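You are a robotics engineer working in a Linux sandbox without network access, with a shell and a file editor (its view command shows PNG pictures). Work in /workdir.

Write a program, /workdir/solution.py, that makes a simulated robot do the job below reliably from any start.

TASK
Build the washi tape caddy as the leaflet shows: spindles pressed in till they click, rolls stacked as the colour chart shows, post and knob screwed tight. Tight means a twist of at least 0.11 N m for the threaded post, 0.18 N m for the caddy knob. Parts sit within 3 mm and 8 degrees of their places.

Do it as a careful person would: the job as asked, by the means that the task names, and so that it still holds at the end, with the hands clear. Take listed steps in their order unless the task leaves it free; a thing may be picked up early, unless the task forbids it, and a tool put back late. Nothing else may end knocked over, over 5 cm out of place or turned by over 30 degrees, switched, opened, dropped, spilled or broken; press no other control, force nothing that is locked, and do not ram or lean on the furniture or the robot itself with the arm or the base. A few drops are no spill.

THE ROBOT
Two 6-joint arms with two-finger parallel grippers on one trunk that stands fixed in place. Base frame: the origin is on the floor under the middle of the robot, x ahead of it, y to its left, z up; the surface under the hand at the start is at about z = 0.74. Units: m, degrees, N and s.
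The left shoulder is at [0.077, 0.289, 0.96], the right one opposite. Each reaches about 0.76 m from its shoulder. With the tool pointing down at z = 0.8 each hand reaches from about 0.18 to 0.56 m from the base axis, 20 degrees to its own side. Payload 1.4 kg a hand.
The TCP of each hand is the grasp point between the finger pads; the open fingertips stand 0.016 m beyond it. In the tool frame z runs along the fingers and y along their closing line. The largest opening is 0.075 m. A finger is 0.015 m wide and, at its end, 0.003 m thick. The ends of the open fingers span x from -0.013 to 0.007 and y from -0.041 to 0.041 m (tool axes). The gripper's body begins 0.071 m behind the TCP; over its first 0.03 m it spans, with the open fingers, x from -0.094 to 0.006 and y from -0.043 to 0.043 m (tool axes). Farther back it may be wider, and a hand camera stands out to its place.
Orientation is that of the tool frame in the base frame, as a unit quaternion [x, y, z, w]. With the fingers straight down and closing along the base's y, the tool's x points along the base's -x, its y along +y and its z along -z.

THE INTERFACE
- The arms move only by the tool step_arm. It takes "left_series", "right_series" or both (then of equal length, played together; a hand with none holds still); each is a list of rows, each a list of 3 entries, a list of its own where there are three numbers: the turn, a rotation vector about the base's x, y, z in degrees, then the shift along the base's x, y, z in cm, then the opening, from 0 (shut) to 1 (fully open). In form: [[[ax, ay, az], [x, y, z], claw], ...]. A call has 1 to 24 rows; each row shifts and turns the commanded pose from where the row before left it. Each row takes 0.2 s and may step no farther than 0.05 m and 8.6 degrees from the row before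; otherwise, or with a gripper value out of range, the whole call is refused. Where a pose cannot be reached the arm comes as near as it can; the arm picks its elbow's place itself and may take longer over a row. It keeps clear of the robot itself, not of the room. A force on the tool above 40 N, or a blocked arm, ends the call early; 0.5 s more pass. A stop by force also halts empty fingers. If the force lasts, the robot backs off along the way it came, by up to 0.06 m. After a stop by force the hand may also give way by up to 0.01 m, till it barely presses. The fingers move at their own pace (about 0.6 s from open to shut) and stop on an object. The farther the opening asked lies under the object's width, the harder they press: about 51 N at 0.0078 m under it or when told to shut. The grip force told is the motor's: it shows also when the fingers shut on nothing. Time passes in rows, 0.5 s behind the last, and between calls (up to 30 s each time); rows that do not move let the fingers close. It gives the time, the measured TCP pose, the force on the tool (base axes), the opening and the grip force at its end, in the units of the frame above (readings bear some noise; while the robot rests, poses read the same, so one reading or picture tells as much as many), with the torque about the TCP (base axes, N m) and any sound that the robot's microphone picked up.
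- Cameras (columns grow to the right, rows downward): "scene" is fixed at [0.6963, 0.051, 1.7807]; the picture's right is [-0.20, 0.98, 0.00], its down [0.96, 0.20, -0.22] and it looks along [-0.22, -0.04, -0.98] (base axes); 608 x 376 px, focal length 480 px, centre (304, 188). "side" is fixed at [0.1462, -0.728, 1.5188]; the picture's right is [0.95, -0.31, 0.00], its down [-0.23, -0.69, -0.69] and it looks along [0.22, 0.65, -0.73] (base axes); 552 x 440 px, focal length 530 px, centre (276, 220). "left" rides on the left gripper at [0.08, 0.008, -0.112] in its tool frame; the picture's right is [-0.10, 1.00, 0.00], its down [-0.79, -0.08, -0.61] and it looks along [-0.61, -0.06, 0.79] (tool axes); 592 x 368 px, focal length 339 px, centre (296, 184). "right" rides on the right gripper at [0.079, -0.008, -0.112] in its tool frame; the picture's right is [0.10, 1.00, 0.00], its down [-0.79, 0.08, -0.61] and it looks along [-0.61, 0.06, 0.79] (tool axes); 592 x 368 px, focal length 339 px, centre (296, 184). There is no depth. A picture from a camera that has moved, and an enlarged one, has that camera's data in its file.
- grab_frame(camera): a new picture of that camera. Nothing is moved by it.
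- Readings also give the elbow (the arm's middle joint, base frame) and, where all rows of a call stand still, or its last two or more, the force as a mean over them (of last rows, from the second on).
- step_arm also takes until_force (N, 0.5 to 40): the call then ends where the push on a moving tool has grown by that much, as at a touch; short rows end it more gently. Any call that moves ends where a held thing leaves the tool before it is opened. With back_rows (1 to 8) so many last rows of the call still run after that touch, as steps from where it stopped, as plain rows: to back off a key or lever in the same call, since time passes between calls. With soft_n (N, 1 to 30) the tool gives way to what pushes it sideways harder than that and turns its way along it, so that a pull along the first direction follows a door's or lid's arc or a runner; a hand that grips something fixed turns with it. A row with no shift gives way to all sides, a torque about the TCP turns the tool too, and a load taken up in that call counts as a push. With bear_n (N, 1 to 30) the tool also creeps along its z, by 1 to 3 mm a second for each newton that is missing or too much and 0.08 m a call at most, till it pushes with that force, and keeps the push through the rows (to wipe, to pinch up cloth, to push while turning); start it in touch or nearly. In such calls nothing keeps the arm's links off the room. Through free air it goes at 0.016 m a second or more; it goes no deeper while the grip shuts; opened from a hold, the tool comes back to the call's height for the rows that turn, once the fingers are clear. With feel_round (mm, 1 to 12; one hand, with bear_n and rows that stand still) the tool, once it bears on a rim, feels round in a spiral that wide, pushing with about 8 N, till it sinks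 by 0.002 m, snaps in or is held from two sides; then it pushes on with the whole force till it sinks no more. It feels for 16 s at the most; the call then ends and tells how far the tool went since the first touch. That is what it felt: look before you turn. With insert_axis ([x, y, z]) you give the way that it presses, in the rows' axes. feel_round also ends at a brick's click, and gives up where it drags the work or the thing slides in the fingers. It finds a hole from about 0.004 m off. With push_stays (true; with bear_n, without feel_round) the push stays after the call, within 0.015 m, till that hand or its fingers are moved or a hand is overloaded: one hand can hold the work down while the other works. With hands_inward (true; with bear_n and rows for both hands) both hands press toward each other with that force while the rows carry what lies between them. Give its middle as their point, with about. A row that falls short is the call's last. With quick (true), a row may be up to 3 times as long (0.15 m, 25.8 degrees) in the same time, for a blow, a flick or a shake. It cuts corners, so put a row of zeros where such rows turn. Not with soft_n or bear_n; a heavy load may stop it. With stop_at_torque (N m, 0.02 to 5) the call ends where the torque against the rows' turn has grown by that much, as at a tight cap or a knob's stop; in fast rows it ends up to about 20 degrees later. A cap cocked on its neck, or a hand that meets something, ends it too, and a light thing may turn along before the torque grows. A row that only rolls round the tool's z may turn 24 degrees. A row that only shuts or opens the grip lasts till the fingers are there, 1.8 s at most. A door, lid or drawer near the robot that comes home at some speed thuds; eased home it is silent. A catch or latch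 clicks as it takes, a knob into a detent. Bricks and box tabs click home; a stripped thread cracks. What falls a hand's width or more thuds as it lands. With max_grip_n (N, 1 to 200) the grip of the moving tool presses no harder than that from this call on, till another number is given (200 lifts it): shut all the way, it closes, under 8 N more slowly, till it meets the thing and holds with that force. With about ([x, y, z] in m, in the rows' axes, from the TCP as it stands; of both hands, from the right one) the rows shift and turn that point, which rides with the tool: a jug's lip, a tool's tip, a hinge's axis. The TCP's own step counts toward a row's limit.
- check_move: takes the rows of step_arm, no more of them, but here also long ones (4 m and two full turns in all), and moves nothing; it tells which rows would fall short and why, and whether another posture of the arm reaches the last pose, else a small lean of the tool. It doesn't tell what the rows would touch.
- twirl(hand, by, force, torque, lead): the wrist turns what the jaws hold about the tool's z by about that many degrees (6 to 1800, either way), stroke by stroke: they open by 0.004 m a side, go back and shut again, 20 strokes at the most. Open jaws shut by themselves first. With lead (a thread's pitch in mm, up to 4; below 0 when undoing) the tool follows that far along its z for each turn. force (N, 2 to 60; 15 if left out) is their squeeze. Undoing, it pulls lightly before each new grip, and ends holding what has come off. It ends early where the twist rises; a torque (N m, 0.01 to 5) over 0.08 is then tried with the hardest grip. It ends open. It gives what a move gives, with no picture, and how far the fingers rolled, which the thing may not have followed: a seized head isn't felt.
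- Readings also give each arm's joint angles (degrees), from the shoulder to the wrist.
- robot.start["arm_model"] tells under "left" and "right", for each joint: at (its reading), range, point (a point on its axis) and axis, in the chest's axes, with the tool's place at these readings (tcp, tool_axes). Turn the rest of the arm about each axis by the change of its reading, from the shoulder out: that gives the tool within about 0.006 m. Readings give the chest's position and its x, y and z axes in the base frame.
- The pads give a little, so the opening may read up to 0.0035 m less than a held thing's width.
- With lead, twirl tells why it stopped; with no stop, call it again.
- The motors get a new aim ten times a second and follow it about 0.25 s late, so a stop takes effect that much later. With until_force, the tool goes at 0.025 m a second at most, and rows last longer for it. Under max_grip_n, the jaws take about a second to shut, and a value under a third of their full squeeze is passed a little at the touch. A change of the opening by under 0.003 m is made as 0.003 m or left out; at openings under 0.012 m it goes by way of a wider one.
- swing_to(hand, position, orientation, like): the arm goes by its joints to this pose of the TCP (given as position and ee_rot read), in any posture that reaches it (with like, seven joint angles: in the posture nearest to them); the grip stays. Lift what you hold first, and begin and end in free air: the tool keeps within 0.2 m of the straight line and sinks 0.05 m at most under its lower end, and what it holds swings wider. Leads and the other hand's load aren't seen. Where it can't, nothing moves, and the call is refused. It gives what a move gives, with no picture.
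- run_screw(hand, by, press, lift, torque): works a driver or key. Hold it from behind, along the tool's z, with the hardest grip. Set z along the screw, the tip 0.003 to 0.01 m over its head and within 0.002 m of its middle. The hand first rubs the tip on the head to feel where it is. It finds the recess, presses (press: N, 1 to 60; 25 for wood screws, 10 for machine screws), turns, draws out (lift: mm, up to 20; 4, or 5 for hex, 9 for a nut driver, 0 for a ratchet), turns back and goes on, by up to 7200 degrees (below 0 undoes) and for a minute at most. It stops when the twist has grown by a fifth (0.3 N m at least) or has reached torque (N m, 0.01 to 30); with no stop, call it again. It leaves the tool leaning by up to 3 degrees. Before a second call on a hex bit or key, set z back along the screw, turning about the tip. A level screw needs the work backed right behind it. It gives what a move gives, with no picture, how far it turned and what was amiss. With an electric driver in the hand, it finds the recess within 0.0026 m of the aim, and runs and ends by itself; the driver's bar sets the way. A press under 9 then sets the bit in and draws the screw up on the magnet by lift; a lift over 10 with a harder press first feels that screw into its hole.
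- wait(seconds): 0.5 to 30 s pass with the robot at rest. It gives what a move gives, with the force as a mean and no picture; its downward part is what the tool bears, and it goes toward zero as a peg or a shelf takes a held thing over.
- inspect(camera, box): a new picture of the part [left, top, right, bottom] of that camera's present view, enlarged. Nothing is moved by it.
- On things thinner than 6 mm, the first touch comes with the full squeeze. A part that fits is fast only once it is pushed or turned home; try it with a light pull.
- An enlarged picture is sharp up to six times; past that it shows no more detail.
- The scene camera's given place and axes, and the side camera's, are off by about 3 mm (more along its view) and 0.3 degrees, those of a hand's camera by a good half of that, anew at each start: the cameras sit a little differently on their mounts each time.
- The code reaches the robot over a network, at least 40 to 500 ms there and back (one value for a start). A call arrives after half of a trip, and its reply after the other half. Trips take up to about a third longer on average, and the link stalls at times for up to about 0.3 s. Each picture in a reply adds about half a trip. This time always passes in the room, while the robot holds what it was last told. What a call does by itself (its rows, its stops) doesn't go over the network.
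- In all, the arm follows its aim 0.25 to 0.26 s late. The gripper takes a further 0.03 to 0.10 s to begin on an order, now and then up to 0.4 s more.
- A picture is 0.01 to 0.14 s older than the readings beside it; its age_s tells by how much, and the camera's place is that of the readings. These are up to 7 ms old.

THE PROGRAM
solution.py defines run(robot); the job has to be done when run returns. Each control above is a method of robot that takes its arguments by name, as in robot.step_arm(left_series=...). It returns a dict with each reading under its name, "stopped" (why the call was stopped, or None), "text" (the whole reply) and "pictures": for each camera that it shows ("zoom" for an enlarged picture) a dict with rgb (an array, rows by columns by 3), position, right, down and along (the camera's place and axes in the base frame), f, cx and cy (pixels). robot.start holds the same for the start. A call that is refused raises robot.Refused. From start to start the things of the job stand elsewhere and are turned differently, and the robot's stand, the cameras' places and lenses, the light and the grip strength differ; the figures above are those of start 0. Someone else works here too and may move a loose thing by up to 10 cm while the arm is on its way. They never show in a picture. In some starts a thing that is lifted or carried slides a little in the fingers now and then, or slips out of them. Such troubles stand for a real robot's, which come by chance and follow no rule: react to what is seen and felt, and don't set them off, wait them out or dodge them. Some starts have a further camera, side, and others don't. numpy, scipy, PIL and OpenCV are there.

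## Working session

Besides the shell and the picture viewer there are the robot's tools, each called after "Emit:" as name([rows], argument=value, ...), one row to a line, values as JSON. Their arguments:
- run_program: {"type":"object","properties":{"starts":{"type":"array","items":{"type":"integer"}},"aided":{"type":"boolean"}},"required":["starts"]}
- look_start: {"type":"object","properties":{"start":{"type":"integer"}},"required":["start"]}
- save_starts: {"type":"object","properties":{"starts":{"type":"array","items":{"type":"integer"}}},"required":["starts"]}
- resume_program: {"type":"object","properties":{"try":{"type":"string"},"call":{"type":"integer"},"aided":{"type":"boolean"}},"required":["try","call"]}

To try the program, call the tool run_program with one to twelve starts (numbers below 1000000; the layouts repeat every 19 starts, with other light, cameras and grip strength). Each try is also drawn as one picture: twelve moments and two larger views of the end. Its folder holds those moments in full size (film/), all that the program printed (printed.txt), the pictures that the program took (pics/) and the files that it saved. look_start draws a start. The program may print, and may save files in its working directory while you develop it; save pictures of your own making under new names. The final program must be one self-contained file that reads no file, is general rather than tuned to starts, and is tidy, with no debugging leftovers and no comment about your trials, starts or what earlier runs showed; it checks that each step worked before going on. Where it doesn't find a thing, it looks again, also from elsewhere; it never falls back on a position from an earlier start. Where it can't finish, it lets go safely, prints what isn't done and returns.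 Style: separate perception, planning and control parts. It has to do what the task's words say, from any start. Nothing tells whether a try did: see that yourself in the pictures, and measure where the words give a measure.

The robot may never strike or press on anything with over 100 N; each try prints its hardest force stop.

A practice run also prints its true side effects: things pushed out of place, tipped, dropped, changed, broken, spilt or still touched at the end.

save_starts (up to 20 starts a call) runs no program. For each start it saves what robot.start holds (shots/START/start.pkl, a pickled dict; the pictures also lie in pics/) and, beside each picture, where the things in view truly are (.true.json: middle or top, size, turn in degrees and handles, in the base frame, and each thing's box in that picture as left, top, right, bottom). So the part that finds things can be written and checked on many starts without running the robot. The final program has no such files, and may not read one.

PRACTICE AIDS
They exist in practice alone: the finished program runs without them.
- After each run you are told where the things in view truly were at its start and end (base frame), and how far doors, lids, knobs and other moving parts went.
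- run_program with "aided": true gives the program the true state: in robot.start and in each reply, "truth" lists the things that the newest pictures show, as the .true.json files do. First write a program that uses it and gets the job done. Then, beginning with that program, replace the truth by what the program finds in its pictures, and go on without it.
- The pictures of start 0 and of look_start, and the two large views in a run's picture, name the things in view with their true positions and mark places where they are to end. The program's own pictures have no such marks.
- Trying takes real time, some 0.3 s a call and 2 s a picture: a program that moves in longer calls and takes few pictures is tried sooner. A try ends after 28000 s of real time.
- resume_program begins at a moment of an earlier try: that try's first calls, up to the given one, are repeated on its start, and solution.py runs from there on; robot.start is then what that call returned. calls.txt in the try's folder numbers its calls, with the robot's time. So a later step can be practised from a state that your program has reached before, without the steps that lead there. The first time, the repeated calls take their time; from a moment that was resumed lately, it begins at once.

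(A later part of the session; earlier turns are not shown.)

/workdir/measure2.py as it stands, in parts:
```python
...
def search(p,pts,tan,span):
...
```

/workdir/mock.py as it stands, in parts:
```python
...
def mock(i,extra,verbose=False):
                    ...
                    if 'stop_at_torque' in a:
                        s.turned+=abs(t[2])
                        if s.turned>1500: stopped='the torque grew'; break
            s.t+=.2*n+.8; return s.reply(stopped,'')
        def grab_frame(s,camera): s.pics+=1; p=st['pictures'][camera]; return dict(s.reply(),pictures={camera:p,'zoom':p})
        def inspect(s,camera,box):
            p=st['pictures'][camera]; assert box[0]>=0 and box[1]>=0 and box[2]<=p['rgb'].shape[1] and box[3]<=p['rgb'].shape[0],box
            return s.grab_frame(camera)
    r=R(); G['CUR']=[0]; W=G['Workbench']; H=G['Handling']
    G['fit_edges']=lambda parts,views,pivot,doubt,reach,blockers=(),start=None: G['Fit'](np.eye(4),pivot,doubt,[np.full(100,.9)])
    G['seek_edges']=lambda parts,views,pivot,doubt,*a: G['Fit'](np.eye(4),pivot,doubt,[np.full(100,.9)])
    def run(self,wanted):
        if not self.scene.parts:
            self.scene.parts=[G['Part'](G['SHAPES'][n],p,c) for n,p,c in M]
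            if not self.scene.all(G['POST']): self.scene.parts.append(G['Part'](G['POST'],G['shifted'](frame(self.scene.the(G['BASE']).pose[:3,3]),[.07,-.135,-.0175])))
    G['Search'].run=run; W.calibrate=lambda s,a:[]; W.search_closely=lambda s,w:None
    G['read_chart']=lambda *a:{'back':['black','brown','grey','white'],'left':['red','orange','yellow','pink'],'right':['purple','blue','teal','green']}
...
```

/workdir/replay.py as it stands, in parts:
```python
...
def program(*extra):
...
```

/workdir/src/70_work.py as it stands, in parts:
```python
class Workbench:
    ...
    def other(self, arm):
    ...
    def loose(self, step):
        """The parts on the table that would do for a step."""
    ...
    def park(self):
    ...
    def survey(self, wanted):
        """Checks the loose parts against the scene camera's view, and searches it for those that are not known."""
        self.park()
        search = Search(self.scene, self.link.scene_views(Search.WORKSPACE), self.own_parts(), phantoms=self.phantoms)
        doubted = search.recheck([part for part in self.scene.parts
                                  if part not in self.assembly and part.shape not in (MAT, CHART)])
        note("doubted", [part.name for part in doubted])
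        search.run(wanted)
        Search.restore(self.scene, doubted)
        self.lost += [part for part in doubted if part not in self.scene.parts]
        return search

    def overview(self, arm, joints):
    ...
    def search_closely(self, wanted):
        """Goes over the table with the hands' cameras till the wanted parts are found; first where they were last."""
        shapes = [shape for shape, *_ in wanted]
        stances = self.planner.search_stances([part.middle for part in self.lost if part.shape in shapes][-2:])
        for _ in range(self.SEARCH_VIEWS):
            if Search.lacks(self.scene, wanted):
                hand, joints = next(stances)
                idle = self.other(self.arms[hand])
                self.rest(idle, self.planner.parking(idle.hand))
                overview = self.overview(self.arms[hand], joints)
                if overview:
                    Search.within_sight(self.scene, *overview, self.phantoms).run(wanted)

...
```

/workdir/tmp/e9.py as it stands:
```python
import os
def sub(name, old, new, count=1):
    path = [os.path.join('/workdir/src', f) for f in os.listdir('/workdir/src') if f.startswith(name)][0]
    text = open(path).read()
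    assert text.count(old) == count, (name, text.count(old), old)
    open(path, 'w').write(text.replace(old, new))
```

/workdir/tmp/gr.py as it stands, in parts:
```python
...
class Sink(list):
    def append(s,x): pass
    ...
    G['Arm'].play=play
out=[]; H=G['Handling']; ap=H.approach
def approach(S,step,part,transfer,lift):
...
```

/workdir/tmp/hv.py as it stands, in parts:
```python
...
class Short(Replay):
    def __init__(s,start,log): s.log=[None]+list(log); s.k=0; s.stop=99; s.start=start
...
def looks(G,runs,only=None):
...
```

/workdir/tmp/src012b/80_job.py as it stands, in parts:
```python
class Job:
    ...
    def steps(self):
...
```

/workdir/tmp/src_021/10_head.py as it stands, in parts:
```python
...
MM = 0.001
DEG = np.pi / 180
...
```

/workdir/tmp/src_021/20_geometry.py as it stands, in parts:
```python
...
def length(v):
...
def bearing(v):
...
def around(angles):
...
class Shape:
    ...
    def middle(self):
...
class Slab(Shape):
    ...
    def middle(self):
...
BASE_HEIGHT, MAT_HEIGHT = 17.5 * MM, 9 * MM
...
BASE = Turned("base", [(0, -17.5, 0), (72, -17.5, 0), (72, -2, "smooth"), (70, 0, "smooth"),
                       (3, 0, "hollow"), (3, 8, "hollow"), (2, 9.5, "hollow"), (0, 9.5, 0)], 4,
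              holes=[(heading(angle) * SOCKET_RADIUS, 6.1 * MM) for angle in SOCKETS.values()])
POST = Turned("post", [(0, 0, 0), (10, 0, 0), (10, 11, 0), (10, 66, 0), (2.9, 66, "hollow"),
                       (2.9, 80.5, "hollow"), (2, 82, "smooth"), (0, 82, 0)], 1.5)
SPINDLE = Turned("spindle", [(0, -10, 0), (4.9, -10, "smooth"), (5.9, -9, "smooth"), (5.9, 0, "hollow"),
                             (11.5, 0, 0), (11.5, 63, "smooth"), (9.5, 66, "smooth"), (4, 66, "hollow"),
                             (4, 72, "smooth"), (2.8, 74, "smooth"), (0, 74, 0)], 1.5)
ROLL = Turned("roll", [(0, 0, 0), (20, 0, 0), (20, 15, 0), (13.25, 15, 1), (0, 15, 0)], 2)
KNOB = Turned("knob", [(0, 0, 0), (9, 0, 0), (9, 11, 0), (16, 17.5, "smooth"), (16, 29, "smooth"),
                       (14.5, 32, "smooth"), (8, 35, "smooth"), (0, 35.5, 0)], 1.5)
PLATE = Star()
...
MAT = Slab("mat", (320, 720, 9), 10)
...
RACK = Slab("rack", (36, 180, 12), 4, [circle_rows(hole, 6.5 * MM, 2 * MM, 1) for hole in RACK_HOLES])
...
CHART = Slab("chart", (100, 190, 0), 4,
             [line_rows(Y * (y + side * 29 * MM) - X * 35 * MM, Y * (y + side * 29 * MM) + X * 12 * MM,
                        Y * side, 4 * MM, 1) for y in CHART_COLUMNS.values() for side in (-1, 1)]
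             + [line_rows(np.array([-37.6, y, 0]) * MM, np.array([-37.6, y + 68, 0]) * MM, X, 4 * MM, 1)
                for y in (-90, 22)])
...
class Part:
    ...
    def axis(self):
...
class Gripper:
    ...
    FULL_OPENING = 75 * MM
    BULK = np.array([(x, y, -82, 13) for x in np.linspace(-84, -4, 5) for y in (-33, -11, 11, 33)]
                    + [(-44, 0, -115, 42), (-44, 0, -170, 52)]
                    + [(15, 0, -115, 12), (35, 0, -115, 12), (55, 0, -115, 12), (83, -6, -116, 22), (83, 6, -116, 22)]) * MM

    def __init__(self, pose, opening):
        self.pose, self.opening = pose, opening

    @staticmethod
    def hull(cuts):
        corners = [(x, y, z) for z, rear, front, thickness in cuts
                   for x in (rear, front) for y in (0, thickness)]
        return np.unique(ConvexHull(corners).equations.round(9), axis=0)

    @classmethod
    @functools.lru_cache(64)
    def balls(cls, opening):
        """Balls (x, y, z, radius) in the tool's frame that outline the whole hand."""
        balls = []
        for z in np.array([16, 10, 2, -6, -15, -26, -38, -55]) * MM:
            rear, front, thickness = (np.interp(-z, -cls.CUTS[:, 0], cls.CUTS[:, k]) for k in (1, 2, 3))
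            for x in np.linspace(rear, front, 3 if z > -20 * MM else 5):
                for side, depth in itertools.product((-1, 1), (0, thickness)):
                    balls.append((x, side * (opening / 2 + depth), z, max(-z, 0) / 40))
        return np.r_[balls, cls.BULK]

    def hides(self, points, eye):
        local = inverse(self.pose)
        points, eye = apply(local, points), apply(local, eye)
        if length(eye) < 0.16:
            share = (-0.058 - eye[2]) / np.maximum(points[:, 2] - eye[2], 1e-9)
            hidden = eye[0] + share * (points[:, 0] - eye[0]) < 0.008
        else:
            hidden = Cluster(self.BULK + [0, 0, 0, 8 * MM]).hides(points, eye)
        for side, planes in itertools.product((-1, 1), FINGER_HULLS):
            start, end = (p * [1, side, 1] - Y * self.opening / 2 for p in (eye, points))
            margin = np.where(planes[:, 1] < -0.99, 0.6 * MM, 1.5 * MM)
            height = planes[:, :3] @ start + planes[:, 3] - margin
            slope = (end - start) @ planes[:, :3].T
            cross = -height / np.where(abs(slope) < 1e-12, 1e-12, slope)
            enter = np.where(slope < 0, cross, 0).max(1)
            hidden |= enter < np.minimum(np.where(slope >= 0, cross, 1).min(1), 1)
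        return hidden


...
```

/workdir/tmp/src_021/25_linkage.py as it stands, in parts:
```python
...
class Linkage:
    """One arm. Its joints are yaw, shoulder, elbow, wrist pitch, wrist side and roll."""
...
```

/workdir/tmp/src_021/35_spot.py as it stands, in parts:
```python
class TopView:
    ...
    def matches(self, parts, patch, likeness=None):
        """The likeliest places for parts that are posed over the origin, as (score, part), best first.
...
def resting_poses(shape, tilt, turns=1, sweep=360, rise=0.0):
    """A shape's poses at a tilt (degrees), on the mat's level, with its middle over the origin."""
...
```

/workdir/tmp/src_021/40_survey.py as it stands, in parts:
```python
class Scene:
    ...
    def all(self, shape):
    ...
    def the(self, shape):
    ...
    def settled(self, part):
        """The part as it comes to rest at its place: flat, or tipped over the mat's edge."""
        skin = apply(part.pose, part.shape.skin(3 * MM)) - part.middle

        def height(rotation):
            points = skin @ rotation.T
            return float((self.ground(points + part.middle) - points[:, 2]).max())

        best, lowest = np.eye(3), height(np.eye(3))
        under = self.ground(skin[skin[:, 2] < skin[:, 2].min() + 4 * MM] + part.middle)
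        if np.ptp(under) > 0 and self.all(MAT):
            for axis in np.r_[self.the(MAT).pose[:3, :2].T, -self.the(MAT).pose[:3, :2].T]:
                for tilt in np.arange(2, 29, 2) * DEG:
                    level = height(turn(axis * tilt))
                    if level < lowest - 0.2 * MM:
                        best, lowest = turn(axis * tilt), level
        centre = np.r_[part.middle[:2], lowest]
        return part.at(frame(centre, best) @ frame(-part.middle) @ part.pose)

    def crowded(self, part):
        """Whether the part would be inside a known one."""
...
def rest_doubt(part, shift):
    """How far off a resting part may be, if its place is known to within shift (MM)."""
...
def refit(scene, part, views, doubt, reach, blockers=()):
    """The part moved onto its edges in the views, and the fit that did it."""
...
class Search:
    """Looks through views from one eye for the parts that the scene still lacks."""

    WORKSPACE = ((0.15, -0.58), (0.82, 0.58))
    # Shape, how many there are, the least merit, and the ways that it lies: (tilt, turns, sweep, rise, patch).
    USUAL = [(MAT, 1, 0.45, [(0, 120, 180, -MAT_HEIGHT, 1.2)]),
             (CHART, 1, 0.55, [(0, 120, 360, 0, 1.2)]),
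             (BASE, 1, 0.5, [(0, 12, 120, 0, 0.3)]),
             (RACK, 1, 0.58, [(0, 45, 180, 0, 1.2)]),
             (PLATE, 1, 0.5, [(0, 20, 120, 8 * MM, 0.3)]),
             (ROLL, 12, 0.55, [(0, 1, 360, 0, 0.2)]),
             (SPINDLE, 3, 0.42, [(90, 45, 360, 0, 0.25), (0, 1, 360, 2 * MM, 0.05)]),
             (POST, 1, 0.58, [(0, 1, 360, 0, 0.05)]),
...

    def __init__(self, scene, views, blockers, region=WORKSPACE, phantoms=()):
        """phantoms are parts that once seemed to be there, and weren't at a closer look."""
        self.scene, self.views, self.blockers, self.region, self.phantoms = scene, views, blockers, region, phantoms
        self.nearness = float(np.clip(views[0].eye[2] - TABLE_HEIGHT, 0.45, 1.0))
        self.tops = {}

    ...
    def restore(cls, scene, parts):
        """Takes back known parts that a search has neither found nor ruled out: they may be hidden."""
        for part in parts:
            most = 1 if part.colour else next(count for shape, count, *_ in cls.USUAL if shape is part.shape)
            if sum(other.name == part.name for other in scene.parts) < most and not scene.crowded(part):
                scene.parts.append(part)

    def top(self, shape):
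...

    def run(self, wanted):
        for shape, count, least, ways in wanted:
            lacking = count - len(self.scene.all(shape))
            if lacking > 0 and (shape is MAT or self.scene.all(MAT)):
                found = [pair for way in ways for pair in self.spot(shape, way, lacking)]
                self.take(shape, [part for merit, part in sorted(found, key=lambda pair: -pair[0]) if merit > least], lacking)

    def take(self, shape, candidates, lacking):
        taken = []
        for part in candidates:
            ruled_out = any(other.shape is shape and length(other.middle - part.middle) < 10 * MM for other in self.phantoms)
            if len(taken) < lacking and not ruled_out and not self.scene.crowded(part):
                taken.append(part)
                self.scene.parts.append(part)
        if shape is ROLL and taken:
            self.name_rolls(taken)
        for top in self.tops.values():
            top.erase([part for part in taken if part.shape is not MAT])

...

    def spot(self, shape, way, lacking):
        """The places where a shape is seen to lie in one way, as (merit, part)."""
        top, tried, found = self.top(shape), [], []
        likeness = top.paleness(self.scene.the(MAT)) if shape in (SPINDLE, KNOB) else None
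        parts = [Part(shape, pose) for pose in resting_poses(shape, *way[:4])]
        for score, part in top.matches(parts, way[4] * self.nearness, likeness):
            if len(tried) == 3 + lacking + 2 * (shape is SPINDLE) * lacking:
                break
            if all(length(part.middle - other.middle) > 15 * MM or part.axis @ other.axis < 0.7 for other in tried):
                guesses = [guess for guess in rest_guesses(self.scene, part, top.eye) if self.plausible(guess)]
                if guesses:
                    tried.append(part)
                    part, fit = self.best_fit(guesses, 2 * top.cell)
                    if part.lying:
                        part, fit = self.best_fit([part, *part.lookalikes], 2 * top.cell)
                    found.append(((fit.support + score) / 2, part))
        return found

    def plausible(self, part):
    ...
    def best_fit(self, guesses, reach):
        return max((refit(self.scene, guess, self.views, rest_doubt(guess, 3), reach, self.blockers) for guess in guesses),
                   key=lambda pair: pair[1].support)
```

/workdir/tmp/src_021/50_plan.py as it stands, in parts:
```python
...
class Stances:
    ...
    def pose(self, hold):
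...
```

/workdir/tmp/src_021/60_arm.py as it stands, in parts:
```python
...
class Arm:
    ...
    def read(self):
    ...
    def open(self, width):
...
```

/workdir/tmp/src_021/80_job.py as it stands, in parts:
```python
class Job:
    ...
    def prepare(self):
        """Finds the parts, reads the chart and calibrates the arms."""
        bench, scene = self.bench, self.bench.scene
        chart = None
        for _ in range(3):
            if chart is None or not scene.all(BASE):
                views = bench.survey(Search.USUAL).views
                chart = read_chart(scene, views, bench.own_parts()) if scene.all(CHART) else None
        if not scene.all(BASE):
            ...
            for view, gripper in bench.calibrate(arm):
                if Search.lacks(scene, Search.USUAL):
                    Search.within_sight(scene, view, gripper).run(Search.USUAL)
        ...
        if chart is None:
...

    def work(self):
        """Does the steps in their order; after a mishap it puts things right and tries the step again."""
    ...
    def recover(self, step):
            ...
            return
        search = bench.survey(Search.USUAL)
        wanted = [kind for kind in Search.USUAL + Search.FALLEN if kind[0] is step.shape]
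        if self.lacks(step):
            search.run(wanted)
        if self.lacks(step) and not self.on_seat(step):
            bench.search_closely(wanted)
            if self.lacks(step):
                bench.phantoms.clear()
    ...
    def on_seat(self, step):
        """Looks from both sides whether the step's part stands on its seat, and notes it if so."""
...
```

View /workdir/tmp/o.png

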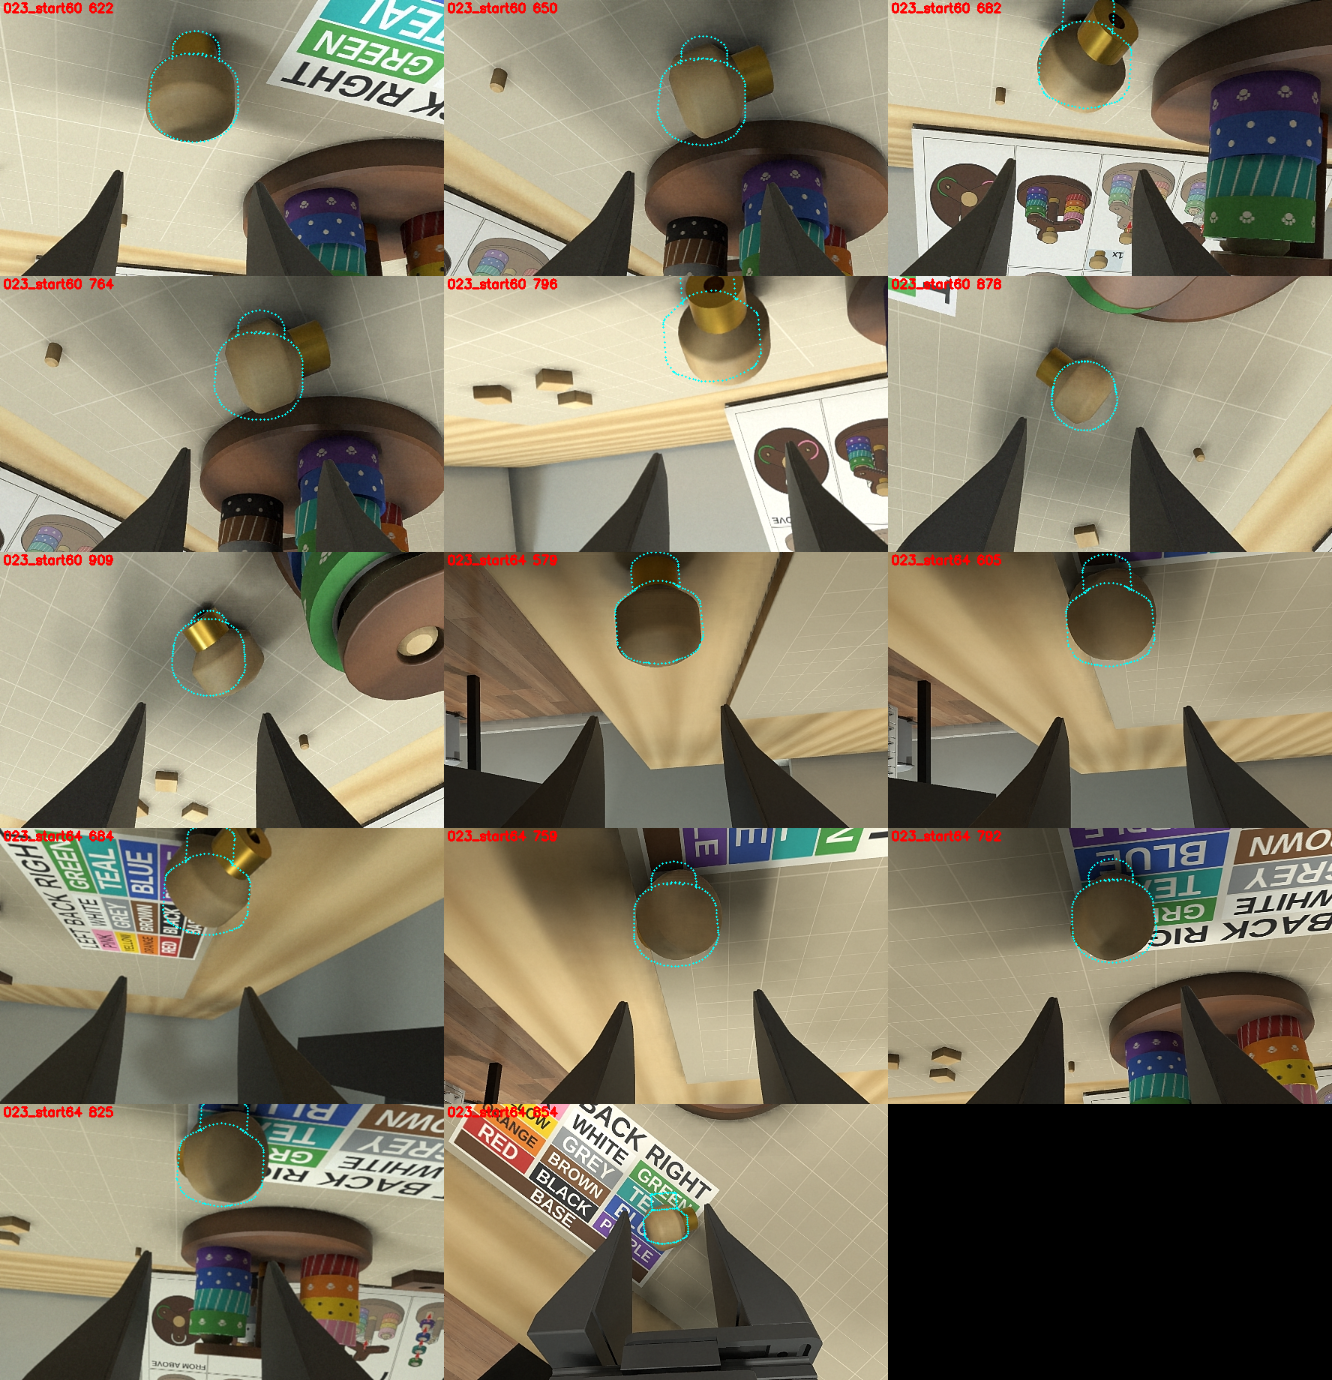

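```bash
cd /workdir/tmp; cat > sv.py <<'EOF'
"""sv.py run ck [stop]: replays, and saves the state before each survey of recover -> tmp/surv_RUN.pkl"""
src=open('/workdir/tmp/gr.py').read(); exec(src[:src.index("out=[]; H=")].split('\n',1)[1])
out=[]; W=G['Workbench']; sv=W.survey
def survey(B,wanted):
    B.park(); n=G['REC'].n; buf=io.BytesIO(); reply,lenses=B.link.reply,B.link.lenses
    B.link.lenses=None; B.link.reply=dict(reply,pictures={}); G['Pk'](buf).dump((n,(B,None,J.steps[0]))); B.link.reply,B.link.lenses=reply,lenses
    k=R.k; r=sv(B,wanted); out.append((n,J.steps[0].name,buf.getvalue(),None,None,R.log[k+1:R.k+1])); return r
W.survey=survey
try: J.work()
except (End,Exception) as e: print(e)
except BaseException as e: print('aborted')
pickle.dump((R.log[0],out),open(f'/workdir/tmp/look_s{run}.pkl','wb')); print(run,[(o[0],o[1]) for o in out])
EOF
( for a in "023_start65 0 380" "023_start60 17 690" "023_start64 17" "023_start61 0 330"; do python sv.py $a | tail -1; done > g1.txt 2>&1 ) & for a in "023_start94 0 580" "023_start63 0 480"; do python sv.py $a | tail -1; done; wait; cat g1.txt | cut -c1-300
```

```text
023_start94 [(56, 'post'), (196, 'left spindle'), (270, 'black roll'), (285, 'black roll'), (302, 'black roll'), (332, 'black roll'), (386, 'black roll'), (403, 'black roll'), (458, 'black roll'), (509, 'grey roll'), (524, 'grey roll'), (543, 'grey roll'), (562, 'grey roll')]
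023_start63 [(58, 'post'), (366, 'red roll'), (401, 'red roll')]
023_start65 [(86, 'post'), (215, 'back spindle'), (353, 'black roll'), (366, 'black roll')]
023_start60 [(633, 'knob'), (656, 'knob')]
023_start64 [(591, 'knob'), (611, 'knob'), (670, 'knob'), (690, 'knob'), (745, 'knob'), (778, 'knob'), (811, 'knob'), (831, 'knob')]
023_start61 [(69, 'post'), (126, 'post'), (291, 'back spindle')]
```

```bash
cd /workdir/tmp; cat > e23.py <<'EOF'
from e9 import sub
sub('20', "        if length(eye) < 0.16:\n", "        if length(eye - Linkage.CAMERA[:3]) < 0.04:\n")
sub('40', "            for axis in np.r_[self.the(MAT).pose[:3, :2].T, -self.the(MAT).pose[:3, :2].T]:\n",
          "            for axis in around(bearing(self.the(MAT).pose[:3, 0]) + np.arange(8) * 45 * DEG):\n")
old=open('/workdir/src/40_survey.py').read()
a=old.index("    # Shape, how many there are"); b=old.index("    def __init__(self, scene, views, blockers, region")
sub('40', old[a:b], '''    COUNTS = {ROLL: 12, SPINDLE: 3}
    # The ways that things lie: shape, least merit, (tilt, turns, sweep, rise), size of the patches searched.
    USUAL = [(MAT, 0.45, (0, 120, 180, -MAT_HEIGHT), 1.2),
             (CHART, 0.55, (0, 120, 360, 0), 1.2),
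             (BASE, 0.5, (0, 12, 120, 0), 0.3),
             (RACK, 0.58, (0, 45, 180, 0), 1.2),
             (PLATE, 0.5, (0, 20, 120, 8 * MM), 0.3),
             (ROLL, 0.55, (0, 1, 360, 0), 0.2),
             (SPINDLE, 0.42, (90, 45, 360, 0), 0.25),
             (SPINDLE, 0.42, (0, 1, 360, 2 * MM), 0.05),
             (POST, 0.58, (0, 1, 360, 0), 0.05),
             (KNOB, 0.4, (0, 1, 360, 0), 0.2)]
    FALLEN = [(PLATE, 0.5, (0, 20, 120, 0), 0.3),
              (PLATE, 0.5, (0, 20, 120, -MAT_HEIGHT), 0.3),
              (ROLL, 0.5, (90, 18, 180, 0), 0.2),
              (POST, 0.5, (90, 45, 360, 0), 0.25),
              (KNOB, 0.42, (90, 24, 360, 0), 0.2),
              (KNOB, 0.42, (180, 1, 360, 0), 0.2)]

''')
sub('40', '''    @staticmethod
    def lacks(scene, wanted):
        return any(len(scene.all(shape)) < count for shape, count, *_ in wanted)
''', '''    @classmethod
    def lacking(cls, scene, wanted):
        """How many of each wanted shape the scene lacks."""
        counts = {shape: cls.COUNTS.get(shape, 1) - len(scene.all(shape)) for shape, *_ in wanted}
        return {shape: count for shape, count in counts.items() if count > 0}
''')
sub('40', "most = 1 if part.colour else next(count for shape, count, *_ in cls.USUAL if shape is part.shape)", "most = 1 if part.colour else cls.COUNTS.get(part.shape, 1)")
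a=old.index("    def run(self, wanted):"); b=old.index("        if shape is ROLL and taken:")
sub('40', old[a:b], '''    def run(self, wanted):
        for shape, lacking in self.lacking(self.scene, wanted).items():
            if shape is MAT or self.scene.all(MAT):
                found = [pair for way in wanted if way[0] is shape for pair in self.spot(*way, lacking)]
                self.take(shape, [part for _, part in sorted(found, key=lambda pair: -pair[0])], lacking)

    def take(self, shape, candidates, lacking):
        taken = []
        for part in candidates:
            if len(taken) < lacking and not self.scene.crowded(part):
                taken.append(part)
                self.scene.parts.append(part)
''')
sub('40', "def spot(self, shape, way, lacking):", "def spot(self, shape, least, way, patch, lacking):")
sub('40', "resting_poses(shape, *way[:4])]\n        for score, part in top.matches(parts, way[4] * self.nearness, likeness):", "resting_poses(shape, *way)]\n        for score, part in top.matches(parts, patch * self.nearness, likeness):")
sub('40', '''                    part, fit = self.best_fit(guesses, 2 * top.cell)
                    if part.lying:
                        part, fit = self.best_fit([part, *part.lookalikes], 2 * top.cell)
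                    found.append(((fit.support + score) / 2, part))
        return found
''', '''                    support, part = self.best_fit(guesses, 2 * top.cell)
                    if part.lying:
                        support, part = self.best_fit([part, *part.lookalikes], 2 * top.cell)
                    found.append(((support + score) / 2 * (support > 0), part))
        return [(merit, part) for merit, part in found if merit > least]
''')
sub('40', '''        return max((refit(self.scene, guess, self.views, rest_doubt(guess, 3), reach, self.blockers) for guess in guesses),
                   key=lambda pair: pair[1].support)
''', '''        """The support and the part for the best of some guesses; a phantom has no support."""
        fitted = [refit(self.scene, guess, self.views, rest_doubt(guess, 3), reach, self.blockers) for guess in guesses]
        return max(((fit.support * (not self.ruled_out(part)), part) for part, fit in fitted), key=lambda pair: pair[0])

    def ruled_out(self, part):
        return any(other.shape is part.shape and length(other.middle - part.middle) < 10 * MM
                   and abs(other.axis @ part.axis) > np.cos(10 * DEG) for other in self.phantoms)
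''')
sub('70', "if Search.lacks(self.scene, wanted):", "if Search.lacking(self.scene, wanted):")
sub('80', "if Search.lacks(scene, Search.USUAL):", "if Search.lacking(scene, Search.USUAL):")
sub('80', '''        search = bench.survey(Search.USUAL)
        wanted = [kind for kind in Search.USUAL + Search.FALLEN if kind[0] is step.shape]
        if self.lacks(step):
            search.run(wanted)
        if self.lacks(step) and not self.on_seat(step):
            bench.search_closely(wanted)
''', '''        wanted = Search.USUAL + [way for way in Search.FALLEN if way[0] is step.shape]
        bench.survey(wanted)
        if self.lacks(step) and not self.on_seat(step):
            bench.search_closely([way for way in wanted if way[0] is step.shape])
''')
sub('80', "views = bench.survey(Search.USUAL).views", "views = bench.survey(Search.USUAL)")
sub('70', '''        """Checks the loose parts against the scene camera's view, and searches it for those that are not known."""''', '''        """Checks the loose parts against the scene camera's views, searches these for the rest, and gives them."""''')
sub('70', "        return search\n", "        return search.views\n")
EOF
python e23.py; grep -n "Search\.\|USUAL" ../mock.py ../src/[4-9]*.py | cut -c1-150; sed -n 1,94p ../src/20_geometry.py | grep -n -A4 "def around\|def heading"
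cat > h4.py <<'EOF'
from hv import *
G=program(); globals().update({k:v for k,v in G.items() if not k.startswith('__')})
sp=Search.spot
def spot(S,shape,least,way,patch,lacking):
    f=sp(S,shape,0.35,way,patch,lacking); print('     ',shape.name,way[0],[(round(float(m),2),p.middle.round(3).tolist(),p.axis.round(1).tolist()) for m,p in sorted(f,key=lambda x:-x[0])[:3]]); return [x for x in f if x[0]>least]
Search.spot=spot
for run,n,name,fresh in looks(G,['s023_start'+a for a in sys.argv[1:]]):
    B,_,step=fresh(); print(run,n,name,'phantoms',[(p.middle.round(3).tolist(),p.axis.round(1).tolist()) for p in B.phantoms]); t=time.process_time()
    B.park=lambda:None
    B.survey(Search.USUAL+[w for w in Search.FALLEN if w[0] is step.shape]); print('   ->',[(p.middle.round(3),p.axis.round(2)) for p in B.loose(step)],round(time.process_time()-t),flush=True)
EOF
python h4.py 94 63 > h1a.txt 2>&1 & python h4.py 65 60 64 61 > h1b.txt 2>&1; wait; cat h1a.txt h1b.txt | cut -c1-230
```

```text
../src/40_survey.py:160:    USUAL = [(MAT, 0.45, (0, 120, 180, -MAT_HEIGHT), 1.2),
../src/50_plan.py:445:        spots = Search.grid(0.03)
../src/70_work.py:68:        search = Search(self.scene, self.link.scene_views(Search.WORKSPACE), self.own_parts(), phantoms=self.phantoms)
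../src/70_work.py:73:        Search.restore(self.scene, doubted)
../src/70_work.py:116:            if Search.lacking(self.scene, wanted):
../src/70_work.py:122:                    Search.within_sight(self.scene, *overview, self.phantoms).run(wanted)
../src/80_job.py:17:                views = bench.survey(Search.USUAL)
../src/80_job.py:28:                if Search.lacking(scene, Search.USUAL):
../src/80_job.py:29:                    Search.within_sight(scene, view, gripper).run(Search.USUAL)
../src/80_job.py:33:        bench.search_closely(Search.USUAL)
../src/80_job.py:119:        wanted = Search.USUAL + [way for way in Search.FALLEN if way[0] is step.shape]
38:def heading(angle):
39-    return np.array([np.cos(angle), np.sin(angle), 0.0])
40-
41-
42-def wrap(angle, period=2 * np.pi):
--
83:def around(angles):
84-    return np.stack([np.cos(angles), np.sin(angles), np.zeros_like(angles)], -1)
85-
86-
87-def edge_rows(points, tangents, outward, polarity=0):
s023_start94 56 post phantoms []
      spindle 90 [(0.72, [0.355, 0.261, 0.76], [-1.0, -0.2, -0.0]), (0.7, [0.351, 0.063, 0.76], [0.1, 1.0, -0.0]), (0.67, [0.355, 0.261, 0.76], [-1.0, -0.2, -0.0])]
      spindle 0 []
      post 0 [(0.75, [0.5, -0.182, 0.79], [0.0, -0.0, 1.0]), (0.45, [0.648, -0.369, 0.781], [0.0, -0.0, 1.0]), (0.37, [0.632, -0.356, 0.781], [0.0, -0.0, 1.0])]
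      post 90 [(0.44, [0.282, -0.123, 0.759], [0.0, 1.0, 0.0]), (0.41, [0.282, -0.027, 0.758], [-0.0, -1.0, 0.0])]
   -> [(array([ 0.5 , -0.18,  0.79]), array([ 0., -0.,  1.]))] 12
s023_start94 196 left spindle phantoms []
      spindle 90 [(0.73, [0.355, 0.26, 0.76], [-1.0, -0.2, -0.0]), (0.68, [0.355, 0.26, 0.76], [-1.0, -0.2, -0.0])]
      spindle 0 []
      knob 0 [(0.53, [0.196, -0.067, 0.758], [0.0, -0.0, 1.0])]
   -> [(array([0.35, 0.06, 0.76]), array([ 0.06,  1.  , -0.  ])), (array([0.35, 0.26, 0.76]), array([-0.98, -0.2 , -0.  ]))] 7
s023_start94 270 black roll phantoms []
      roll 0 [(0.73, [0.278, 0.261, 0.752], [-0.3, 0.0, 1.0]), (0.38, [0.189, -0.064, 0.748], [0.0, 0.0, 1.0])]
      roll 90 [(0.51, [0.344, -0.129, 0.769], [-1.0, 0.2, 0.0]), (0.48, [0.313, -0.015, 0.769], [1.0, -0.0, 0.0]), (0.46, [0.276, 0.261, 0.76], [-0.9, 0.5, -0.0])]
   -> [(array([0.28, 0.26, 0.75]), array([-0.26,  0.04,  0.96]))] 4
s023_start94 285 black roll phantoms [([0.278, 0.261, 0.752], [-0.3, 0.0, 1.0])]
      roll 0 [(0.81, [0.286, 0.166, 0.753], [-0.1, 0.0, 1.0]), (0.39, [0.189, -0.065, 0.748], [0.0, 0.0, 1.0])]
      roll 90 [(0.51, [0.344, -0.129, 0.769], [-1.0, 0.2, 0.0]), (0.48, [0.312, -0.015, 0.769], [1.0, -0.0, 0.0]), (0.44, [0.287, 0.164, 0.769], [-0.9, 0.4, -0.0])]
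   -> [(array([0.29, 0.17, 0.75]), array([-0.09,  0.04,  0.99]))] 4
s023_start94 302 black roll phantoms [([0.278, 0.261, 0.752], [-0.3, 0.0, 1.0]), ([0.286, 0.166, 0.753], [-0.1, 0.0, 1.0])]
      roll 0 [(0.39, [0.188, -0.065, 0.747], [-0.0, 0.0, 1.0])]
      roll 90 [(0.51, [0.344, -0.129, 0.769], [-1.0, 0.2, 0.0]), (0.48, [0.313, -0.015, 0.769], [1.0, -0.0, 0.0]), (0.43, [0.287, 0.164, 0.769], [-0.9, 0.4, -0.0])]
      knob 0 [(0.54, [0.196, -0.067, 0.758], [0.0, -0.0, 1.0])]
   -> [] 4
s023_start94 332 black roll phantoms [([0.278, 0.261, 0.752], [-0.3, 0.0, 1.0]), ([0.286, 0.166, 0.753], [-0.1, 0.0, 1.0]), ([0.292, 0.156, 0.769], [-0.3, 0.9, -0.0])]
      roll 0 [(0.43, [0.187, -0.068, 0.747], [-0.0, 0.0, 1.0])]
      roll 90 [(0.51, [0.344, -0.129, 0.769], [-1.0, 0.2, 0.0]), (0.46, [0.312, -0.017, 0.769], [1.0, -0.0, 0.0]), (0.44, [0.287, 0.164, 0.769], [-0.9, 0.4, -0.0])]
      knob 0 [(0.52, [0.196, -0.067, 0.758], [0.0, -0.0, 1.0])]
   -> [] 5
s023_start94 386 black roll phantoms []
      roll 0 [(0.81, [0.286, 0.166, 0.753], [-0.1, 0.0, 1.0]), (0.43, [0.187, -0.068, 0.747], [-0.0, 0.0, 1.0])]
      roll 90 [(0.51, [0.344, -0.129, 0.769], [-1.0, 0.2, 0.0]), (0.46, [0.312, -0.018, 0.769], [1.0, -0.0, 0.0]), (0.44, [0.287, 0.164, 0.769], [-0.9, 0.4, -0.0])]
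      knob 0 [(0.53, [0.196, -0.067, 0.758], [0.0, -0.0, 1.0])]
   -> [(array([0.29, 0.17, 0.75]), array([-0.09,  0.04,  1.  ]))] 5
s023_start94 403 black roll phantoms [([0.286, 0.166, 0.753], [-0.1, 0.0, 1.0])]
      roll 0 [(0.35, [0.188, -0.067, 0.747], [-0.0, -0.0, 1.0])]
      roll 90 [(0.51, [0.344, -0.129, 0.769], [-1.0, 0.2, 0.0]), (0.48, [0.313, -0.015, 0.769], [1.0, -0.0, 0.0]), (0.44, [0.291, 0.163, 0.769], [-0.9, 0.4, -0.0])]
   -> [] 4
s023_start94 458 black roll phantoms []
      roll 0 [(0.81, [0.286, 0.166, 0.753], [-0.1, 0.0, 1.0]), (0.39, [0.187, -0.065, 0.747], [-0.0, -0.0, 1.0])]
      roll 90 [(0.5, [0.344, -0.13, 0.769], [-1.0, 0.2, 0.0]), (0.47, [0.313, -0.015, 0.769], [1.0, -0.0, 0.0]), (0.43, [0.287, 0.164, 0.769], [-0.9, 0.4, -0.0])]
      knob 0 [(0.52, [0.196, -0.067, 0.758], [0.0, -0.0, 1.0])]
   -> [(array([0.29, 0.17, 0.75]), array([-0.09,  0.04,  1.  ]))] 4
s023_start94 509 grey roll phantoms [([0.259, -0.444, 0.747], [0.0, -0.0, 1.0])]
      roll 0 [(0.74, [0.26, -0.443, 0.751], [-0.0, -0.3, 0.9]), (0.43, [0.187, -0.068, 0.747], [-0.0, 0.0, 1.0])]
      roll 90 [(0.5, [0.344, -0.129, 0.769], [-1.0, 0.2, 0.0]), (0.47, [0.313, -0.015, 0.769], [1.0, -0.0, 0.0]), (0.4, [0.61, -0.349, 0.76], [1.0, 0.1, -0.0])]
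      knob 0 [(0.53, [0.196, -0.067, 0.758], [0.0, -0.0, 1.0])]
   -> [(array([ 0.26, -0.44,  0.75]), array([-0.03, -0.32,  0.95]))] 4
s023_start94 524 grey roll phantoms [([0.259, -0.444, 0.747], [0.0, -0.0, 1.0]), ([0.344, -0.129, 0.769], [-1.0, 0.2, 0.0])]
      roll 0 [(0.74, [0.26, -0.443, 0.751], [-0.0, -0.3, 0.9]), (0.43, [0.187, -0.068, 0.747], [-0.0, 0.0, 1.0])]
      roll 90 [(0.49, [0.296, -0.083, 0.769], [-1.0, 0.2, -0.0]), (0.48, [0.313, -0.015, 0.769], [1.0, -0.0, 0.0]), (0.4, [0.61, -0.349, 0.76], [1.0, 0.1, -0.0])]
      knob 0 [(0.52, [0.196, -0.067, 0.758], [0.0, -0.0, 1.0])]
   -> [(array([ 0.26, -0.44,  0.75]), array([-0.03, -0.32,  0.95]))] 4
s023_start94 543 grey roll phantoms [([0.259, -0.444, 0.747], [0.0, -0.0, 1.0]), ([0.344, -0.129, 0.769], [-1.0, 0.2, 0.0])]
      roll 0 [(0.74, [0.26, -0.443, 0.751], [-0.0, -0.3, 0.9]), (0.43, [0.187, -0.068, 0.747], [-0.0, 0.0, 1.0])]
      roll 90 [(0.48, [0.313, -0.015, 0.769], [1.0, -0.0, 0.0]), (0.41, [0.26, -0.447, 0.76], [0.5, 0.9, -0.0]), (0.4, [0.61, -0.349, 0.76], [1.0, 0.1, -0.0])]
      knob 0 [(0.53, [0.196, -0.067, 0.758], [0.0, -0.0, 1.0])]
   -> [(array([ 0.26, -0.44,  0.75]), array([-0.03, -0.32,  0.95]))] 4
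s023_start94 562 grey roll phantoms [([0.259, -0.444, 0.747], [0.0, -0.0, 1.0]), ([0.344, -0.129, 0.769], [-1.0, 0.2, 0.0])]
      roll 0 [(0.74, [0.26, -0.443, 0.751], [-0.0, -0.3, 0.9]), (0.4, [0.187, -0.065, 0.747], [-0.0, 0.0, 1.0])]
      roll 90 [(0.46, [0.312, -0.018, 0.769], [1.0, -0.0, 0.0]), (0.41, [0.26, -0.447, 0.76], [0.5, 0.9, -0.0]), (0.41, [0.61, -0.349, 0.76], [1.0, 0.1, -0.0])]
      knob 0 [(0.51, [0.196, -0.067, 0.758], [0.0, 0.0, 1.0])]
   -> [(array([ 0.26, -0.44,  0.75]), array([-0.03, -0.32,  0.95]))] 4
s023_start63 58 post phantoms []
      post 0 [(0.69, [0.603, -0.206, 0.79], [-0.0, -0.0, 1.0])]
      post 90 [(0.43, [0.375, -0.121, 0.759], [0.0, 1.0, 0.0]), (0.36, [0.194, 0.345, 0.75], [-1.0, -0.0, 0.0]), (0.35, [0.194, 0.345, 0.75], [-1.0, -0.0, 0.0])]
   -> [(array([ 0.6 , -0.21,  0.79]), array([-0.01, -0.  ,  1.  ]))] 7
s023_start63 366 red roll phantoms []
      roll 0 [(0.94, [0.402, 0.064, 0.747], [0.0, -0.0, 1.0])]
      roll 90 [(0.55, [0.413, -0.129, 0.769], [1.0, 0.0, -0.0]), (0.5, [0.429, -0.127, 0.769], [1.0, -0.0, -0.0]), (0.47, [0.398, -0.009, 0.769], [1.0, -0.0, -0.0])]
   -> [(array([0.4 , 0.06, 0.75]), array([ 0., -0.,  1.]))] 3
s023_start63 401 red roll phantoms [([0.405, 0.0, 0.756], [0.0, 0.0, 1.0])]
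      roll 0 [(0.95, [0.401, 0.096, 0.747], [0.0, 0.0, 1.0])]
      roll 90 [(0.54, [0.413, -0.129, 0.769], [1.0, 0.0, -0.0]), (0.5, [0.429, -0.127, 0.769], [1.0, -0.0, -0.0]), (0.47, [0.398, -0.009, 0.769], [1.0, -0.0, -0.0])]
   -> [(array([0.4 , 0.1 , 0.75]), array([0., 0., 1.]))] 4
s023_start65 86 post phantoms []
      roll 0 [(0.5, [0.665, 0.295, 0.748], [-0.0, 0.0, 1.0])]
      spindle 90 [(0.68, [0.555, 0.222, 0.76], [0.2, -1.0, 0.0]), (0.64, [0.555, 0.222, 0.76], [0.2, -1.0, 0.0])]
      spindle 0 []
      post 0 [(0.8, [0.649, -0.176, 0.79], [-0.0, 0.0, 1.0]), (0.36, [0.3, -0.087, 0.781], [-0.0, 0.0, 1.0]), (0.35, [0.336, -0.213, 0.781], [-0.0, 0.0, 1.0])]
      post 90 [(0.42, [0.248, 0.321, 0.75], [-1.0, -0.0, 0.0]), (0.38, [0.479, -0.028, 0.759], [0.0, -1.0, -0.0])]
   -> [(array([ 0.65, -0.18,  0.79]), array([-0.01,  0.  ,  1.  ]))] 12
s023_start65 215 back spindle phantoms []
      roll 0 [(0.51, [0.665, 0.296, 0.748], [-0.0, 0.0, 1.0])]
      spindle 90 [(0.57, [0.536, 0.077, 0.76], [0.2, -1.0, 0.0]), (0.52, [0.536, 0.078, 0.76], [0.2, -1.0, 0.0])]
      spindle 0 []
   -> [(array([0.57, 0.16, 0.76]), array([-0.91,  0.42, -0.  ])), (array([0.56, 0.22, 0.76]), array([ 0.23, -0.97,  0.01])), (array([0.54, 0.08, 0.76]), array([ 0.21, -0.98,  0.  ]))] 8
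s023_start65 353 black roll phantoms [([0.671, 0.293, 0.748], [-0.0, 0.0, 1.0])]
      roll 0 [(0.35, [0.363, -0.228, 0.748], [-0.0, 0.0, 1.0])]
      roll 90 [(0.64, [0.661, 0.289, 0.76], [0.3, 0.9, 0.0]), (0.49, [0.458, -0.023, 0.769], [1.0, 0.0, 0.0]), (0.41, [0.475, -0.009, 0.769], [1.0, -0.1, -0.0])]
   -> [(array([0.66, 0.29, 0.76]), array([0.32, 0.95, 0.  ]))] 4
s023_start65 366 black roll phantoms [([0.671, 0.293, 0.748], [-0.0, 0.0, 1.0])]
      roll 0 [(0.36, [0.363, -0.227, 0.747], [0.0, 0.0, 1.0])]
      roll 90 [(0.63, [0.661, 0.289, 0.76], [0.3, 0.9, 0.0]), (0.49, [0.458, -0.023, 0.769], [1.0, 0.0, 0.0]), (0.42, [0.475, -0.009, 0.769], [1.0, -0.1, -0.0])]
   -> [(array([0.66, 0.29, 0.76]), array([0.32, 0.95, 0.  ]))] 4
s023_start60 633 knob phantoms []
      knob 0 [(0.45, [0.534, -0.178, 0.767], [-0.0, -0.0, 1.0])]
      knob 90 [(0.56, [0.528, -0.176, 0.765], [1.0, -0.3, -0.0]), (0.4, [0.538, -0.178, 0.765], [-1.0, 0.2, -0.0])]
      knob 180 [(0.39, [0.53, -0.179, 0.767], [-0.0, 0.0, -1.0])]
   -> [(array([ 0.53, -0.18,  0.77]), array([ 0.97, -0.26, -0.  ]))] 5
s023_start60 656 knob phantoms [([0.534, -0.178, 0.767], [-0.0, -0.0, 1.0])]
      knob 0 []
      knob 90 [(0.56, [0.528, -0.176, 0.765], [1.0, -0.3, -0.0]), (0.4, [0.538, -0.178, 0.765], [-1.0, 0.2, -0.0]), (0.36, [0.535, -0.18, 0.765], [-0.2, -1.0, -0.0])]
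      knob 180 []
   -> [(array([ 0.53, -0.18,  0.77]), array([ 0.97, -0.25, -0.  ]))] 5
s023_start64 591 knob phantoms []
      knob 0 [(0.5, [0.367, -0.018, 0.766], [-0.0, 0.0, 1.0])]
      knob 90 [(0.56, [0.364, -0.024, 0.764], [0.6, 0.8, 0.0]), (0.39, [0.369, -0.025, 0.764], [-0.2, 1.0, 0.0])]
      knob 180 [(0.42, [0.368, -0.019, 0.766], [-0.0, -0.0, -1.0])]
   -> [(array([ 0.36, -0.02,  0.76]), array([0.64, 0.77, 0.  ]))] 4
s023_start64 611 knob phantoms [([0.367, -0.018, 0.766], [-0.0, 0.0, 1.0])]
      knob 0 []
      knob 90 [(0.55, [0.364, -0.024, 0.764], [0.6, 0.8, 0.0]), (0.36, [0.369, -0.025, 0.764], [-0.3, 1.0, 0.0])]
      knob 180 []
   -> [(array([ 0.36, -0.02,  0.76]), array([0.64, 0.77, 0.  ]))] 4
s023_start64 670 knob phantoms []
      knob 0 [(0.5, [0.367, -0.018, 0.766], [-0.0, 0.0, 1.0])]
      knob 90 [(0.56, [0.364, -0.024, 0.764], [0.6, 0.8, 0.0])]
      knob 180 [(0.44, [0.368, -0.019, 0.766], [-0.0, -0.0, -1.0])]
   -> [(array([ 0.36, -0.02,  0.76]), array([0.64, 0.77, 0.  ]))] 5
s023_start64 690 knob phantoms [([0.367, -0.018, 0.766], [-0.0, 0.0, 1.0])]
      knob 0 []
      knob 90 [(0.56, [0.364, -0.024, 0.764], [0.6, 0.8, 0.0]), (0.36, [0.369, -0.025, 0.764], [-0.3, 1.0, 0.0])]
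      knob 180 []
   -> [(array([ 0.36, -0.02,  0.76]), array([0.64, 0.77, 0.  ]))] 4
s023_start64 745 knob phantoms []
      knob 0 [(0.5, [0.367, -0.018, 0.766], [-0.0, 0.0, 1.0])]
      knob 90 [(0.56, [0.364, -0.024, 0.764], [0.6, 0.8, 0.0]), (0.37, [0.369, -0.025, 0.764], [-0.2, 1.0, 0.0])]
      knob 180 [(0.44, [0.368, -0.019, 0.766], [-0.0, -0.0, -1.0])]
   -> [(array([ 0.36, -0.02,  0.76]), array([0.64, 0.77, 0.  ]))] 4
s023_start64 778 knob phantoms []
   -> [(array([0.41, 0.  , 0.77]), array([0., 0., 1.]))] 0
s023_start64 811 knob phantoms []
   -> [(array([0.41, 0.  , 0.77]), array([0., 0., 1.]))] 0
s023_start64 831 knob phantoms [([0.405, 0.0, 0.766], [0.0, 0.0, 1.0])]
      knob 0 []
      knob 90 [(0.53, [0.412, -0.002, 0.764], [-0.8, 0.5, 0.0]), (0.39, [0.403, -0.0, 0.764], [1.0, 0.0, 0.0]), (0.39, [0.414, 0.003, 0.764], [-0.9, -0.3, 0.0])]
      knob 180 []
   -> [(array([ 0.41, -0.  ,  0.76]), array([-0.84,  0.54,  0.  ]))] 4
s023_start61 69 post phantoms []
      spindle 90 [(0.76, [0.513, 0.219, 0.761], [-0.4, 0.9, 0.0]), (0.76, [0.513, 0.219, 0.761], [-0.4, 0.9, 0.0]), (0.75, [0.405, 0.17, 0.761], [-0.5, -0.9, 0.0])]
      spindle 0 []
      post 0 [(0.54, [0.55, -0.073, 0.79], [0.0, 0.0, 1.0]), (0.42, [0.682, -0.245, 0.781], [0.0, 0.0, 1.0]), (0.4, [0.405, 0.076, 0.79], [-0.0, -0.0, 1.0])]
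      post 90 [(0.38, [0.333, -0.021, 0.76], [0.0, 1.0, 0.0]), (0.36, [0.158, 0.557, 0.75], [-1.0, 0.0, 0.0])]
   -> [] 12
s023_start61 126 post phantoms []
      post 0 [(0.57, [0.55, -0.073, 0.79], [0.0, -0.0, 1.0]), (0.43, [0.682, -0.245, 0.781], [0.0, 0.0, 1.0]), (0.39, [0.405, 0.075, 0.79], [-0.0, -0.0, 1.0])]
      post 90 [(0.36, [0.153, 0.557, 0.75], [-1.0, -0.0, -0.0])]
   -> [] 5
s023_start61 291 back spindle phantoms []
      spindle 90 [(0.69, [0.413, 0.157, 0.761], [-0.5, -0.9, 0.0]), (0.65, [0.413, 0.157, 0.761], [-0.5, -0.9, 0.0])]
      spindle 0 []
   -> [(array([0.51, 0.22, 0.76]), array([-0.38,  0.92,  0.  ])), (array([0.52, 0.34, 0.76]), array([0.83, 0.56, 0.  ])), (array([0.41, 0.16, 0.76]), array([-0.49, -0.87,  0.  ]))] 6
```

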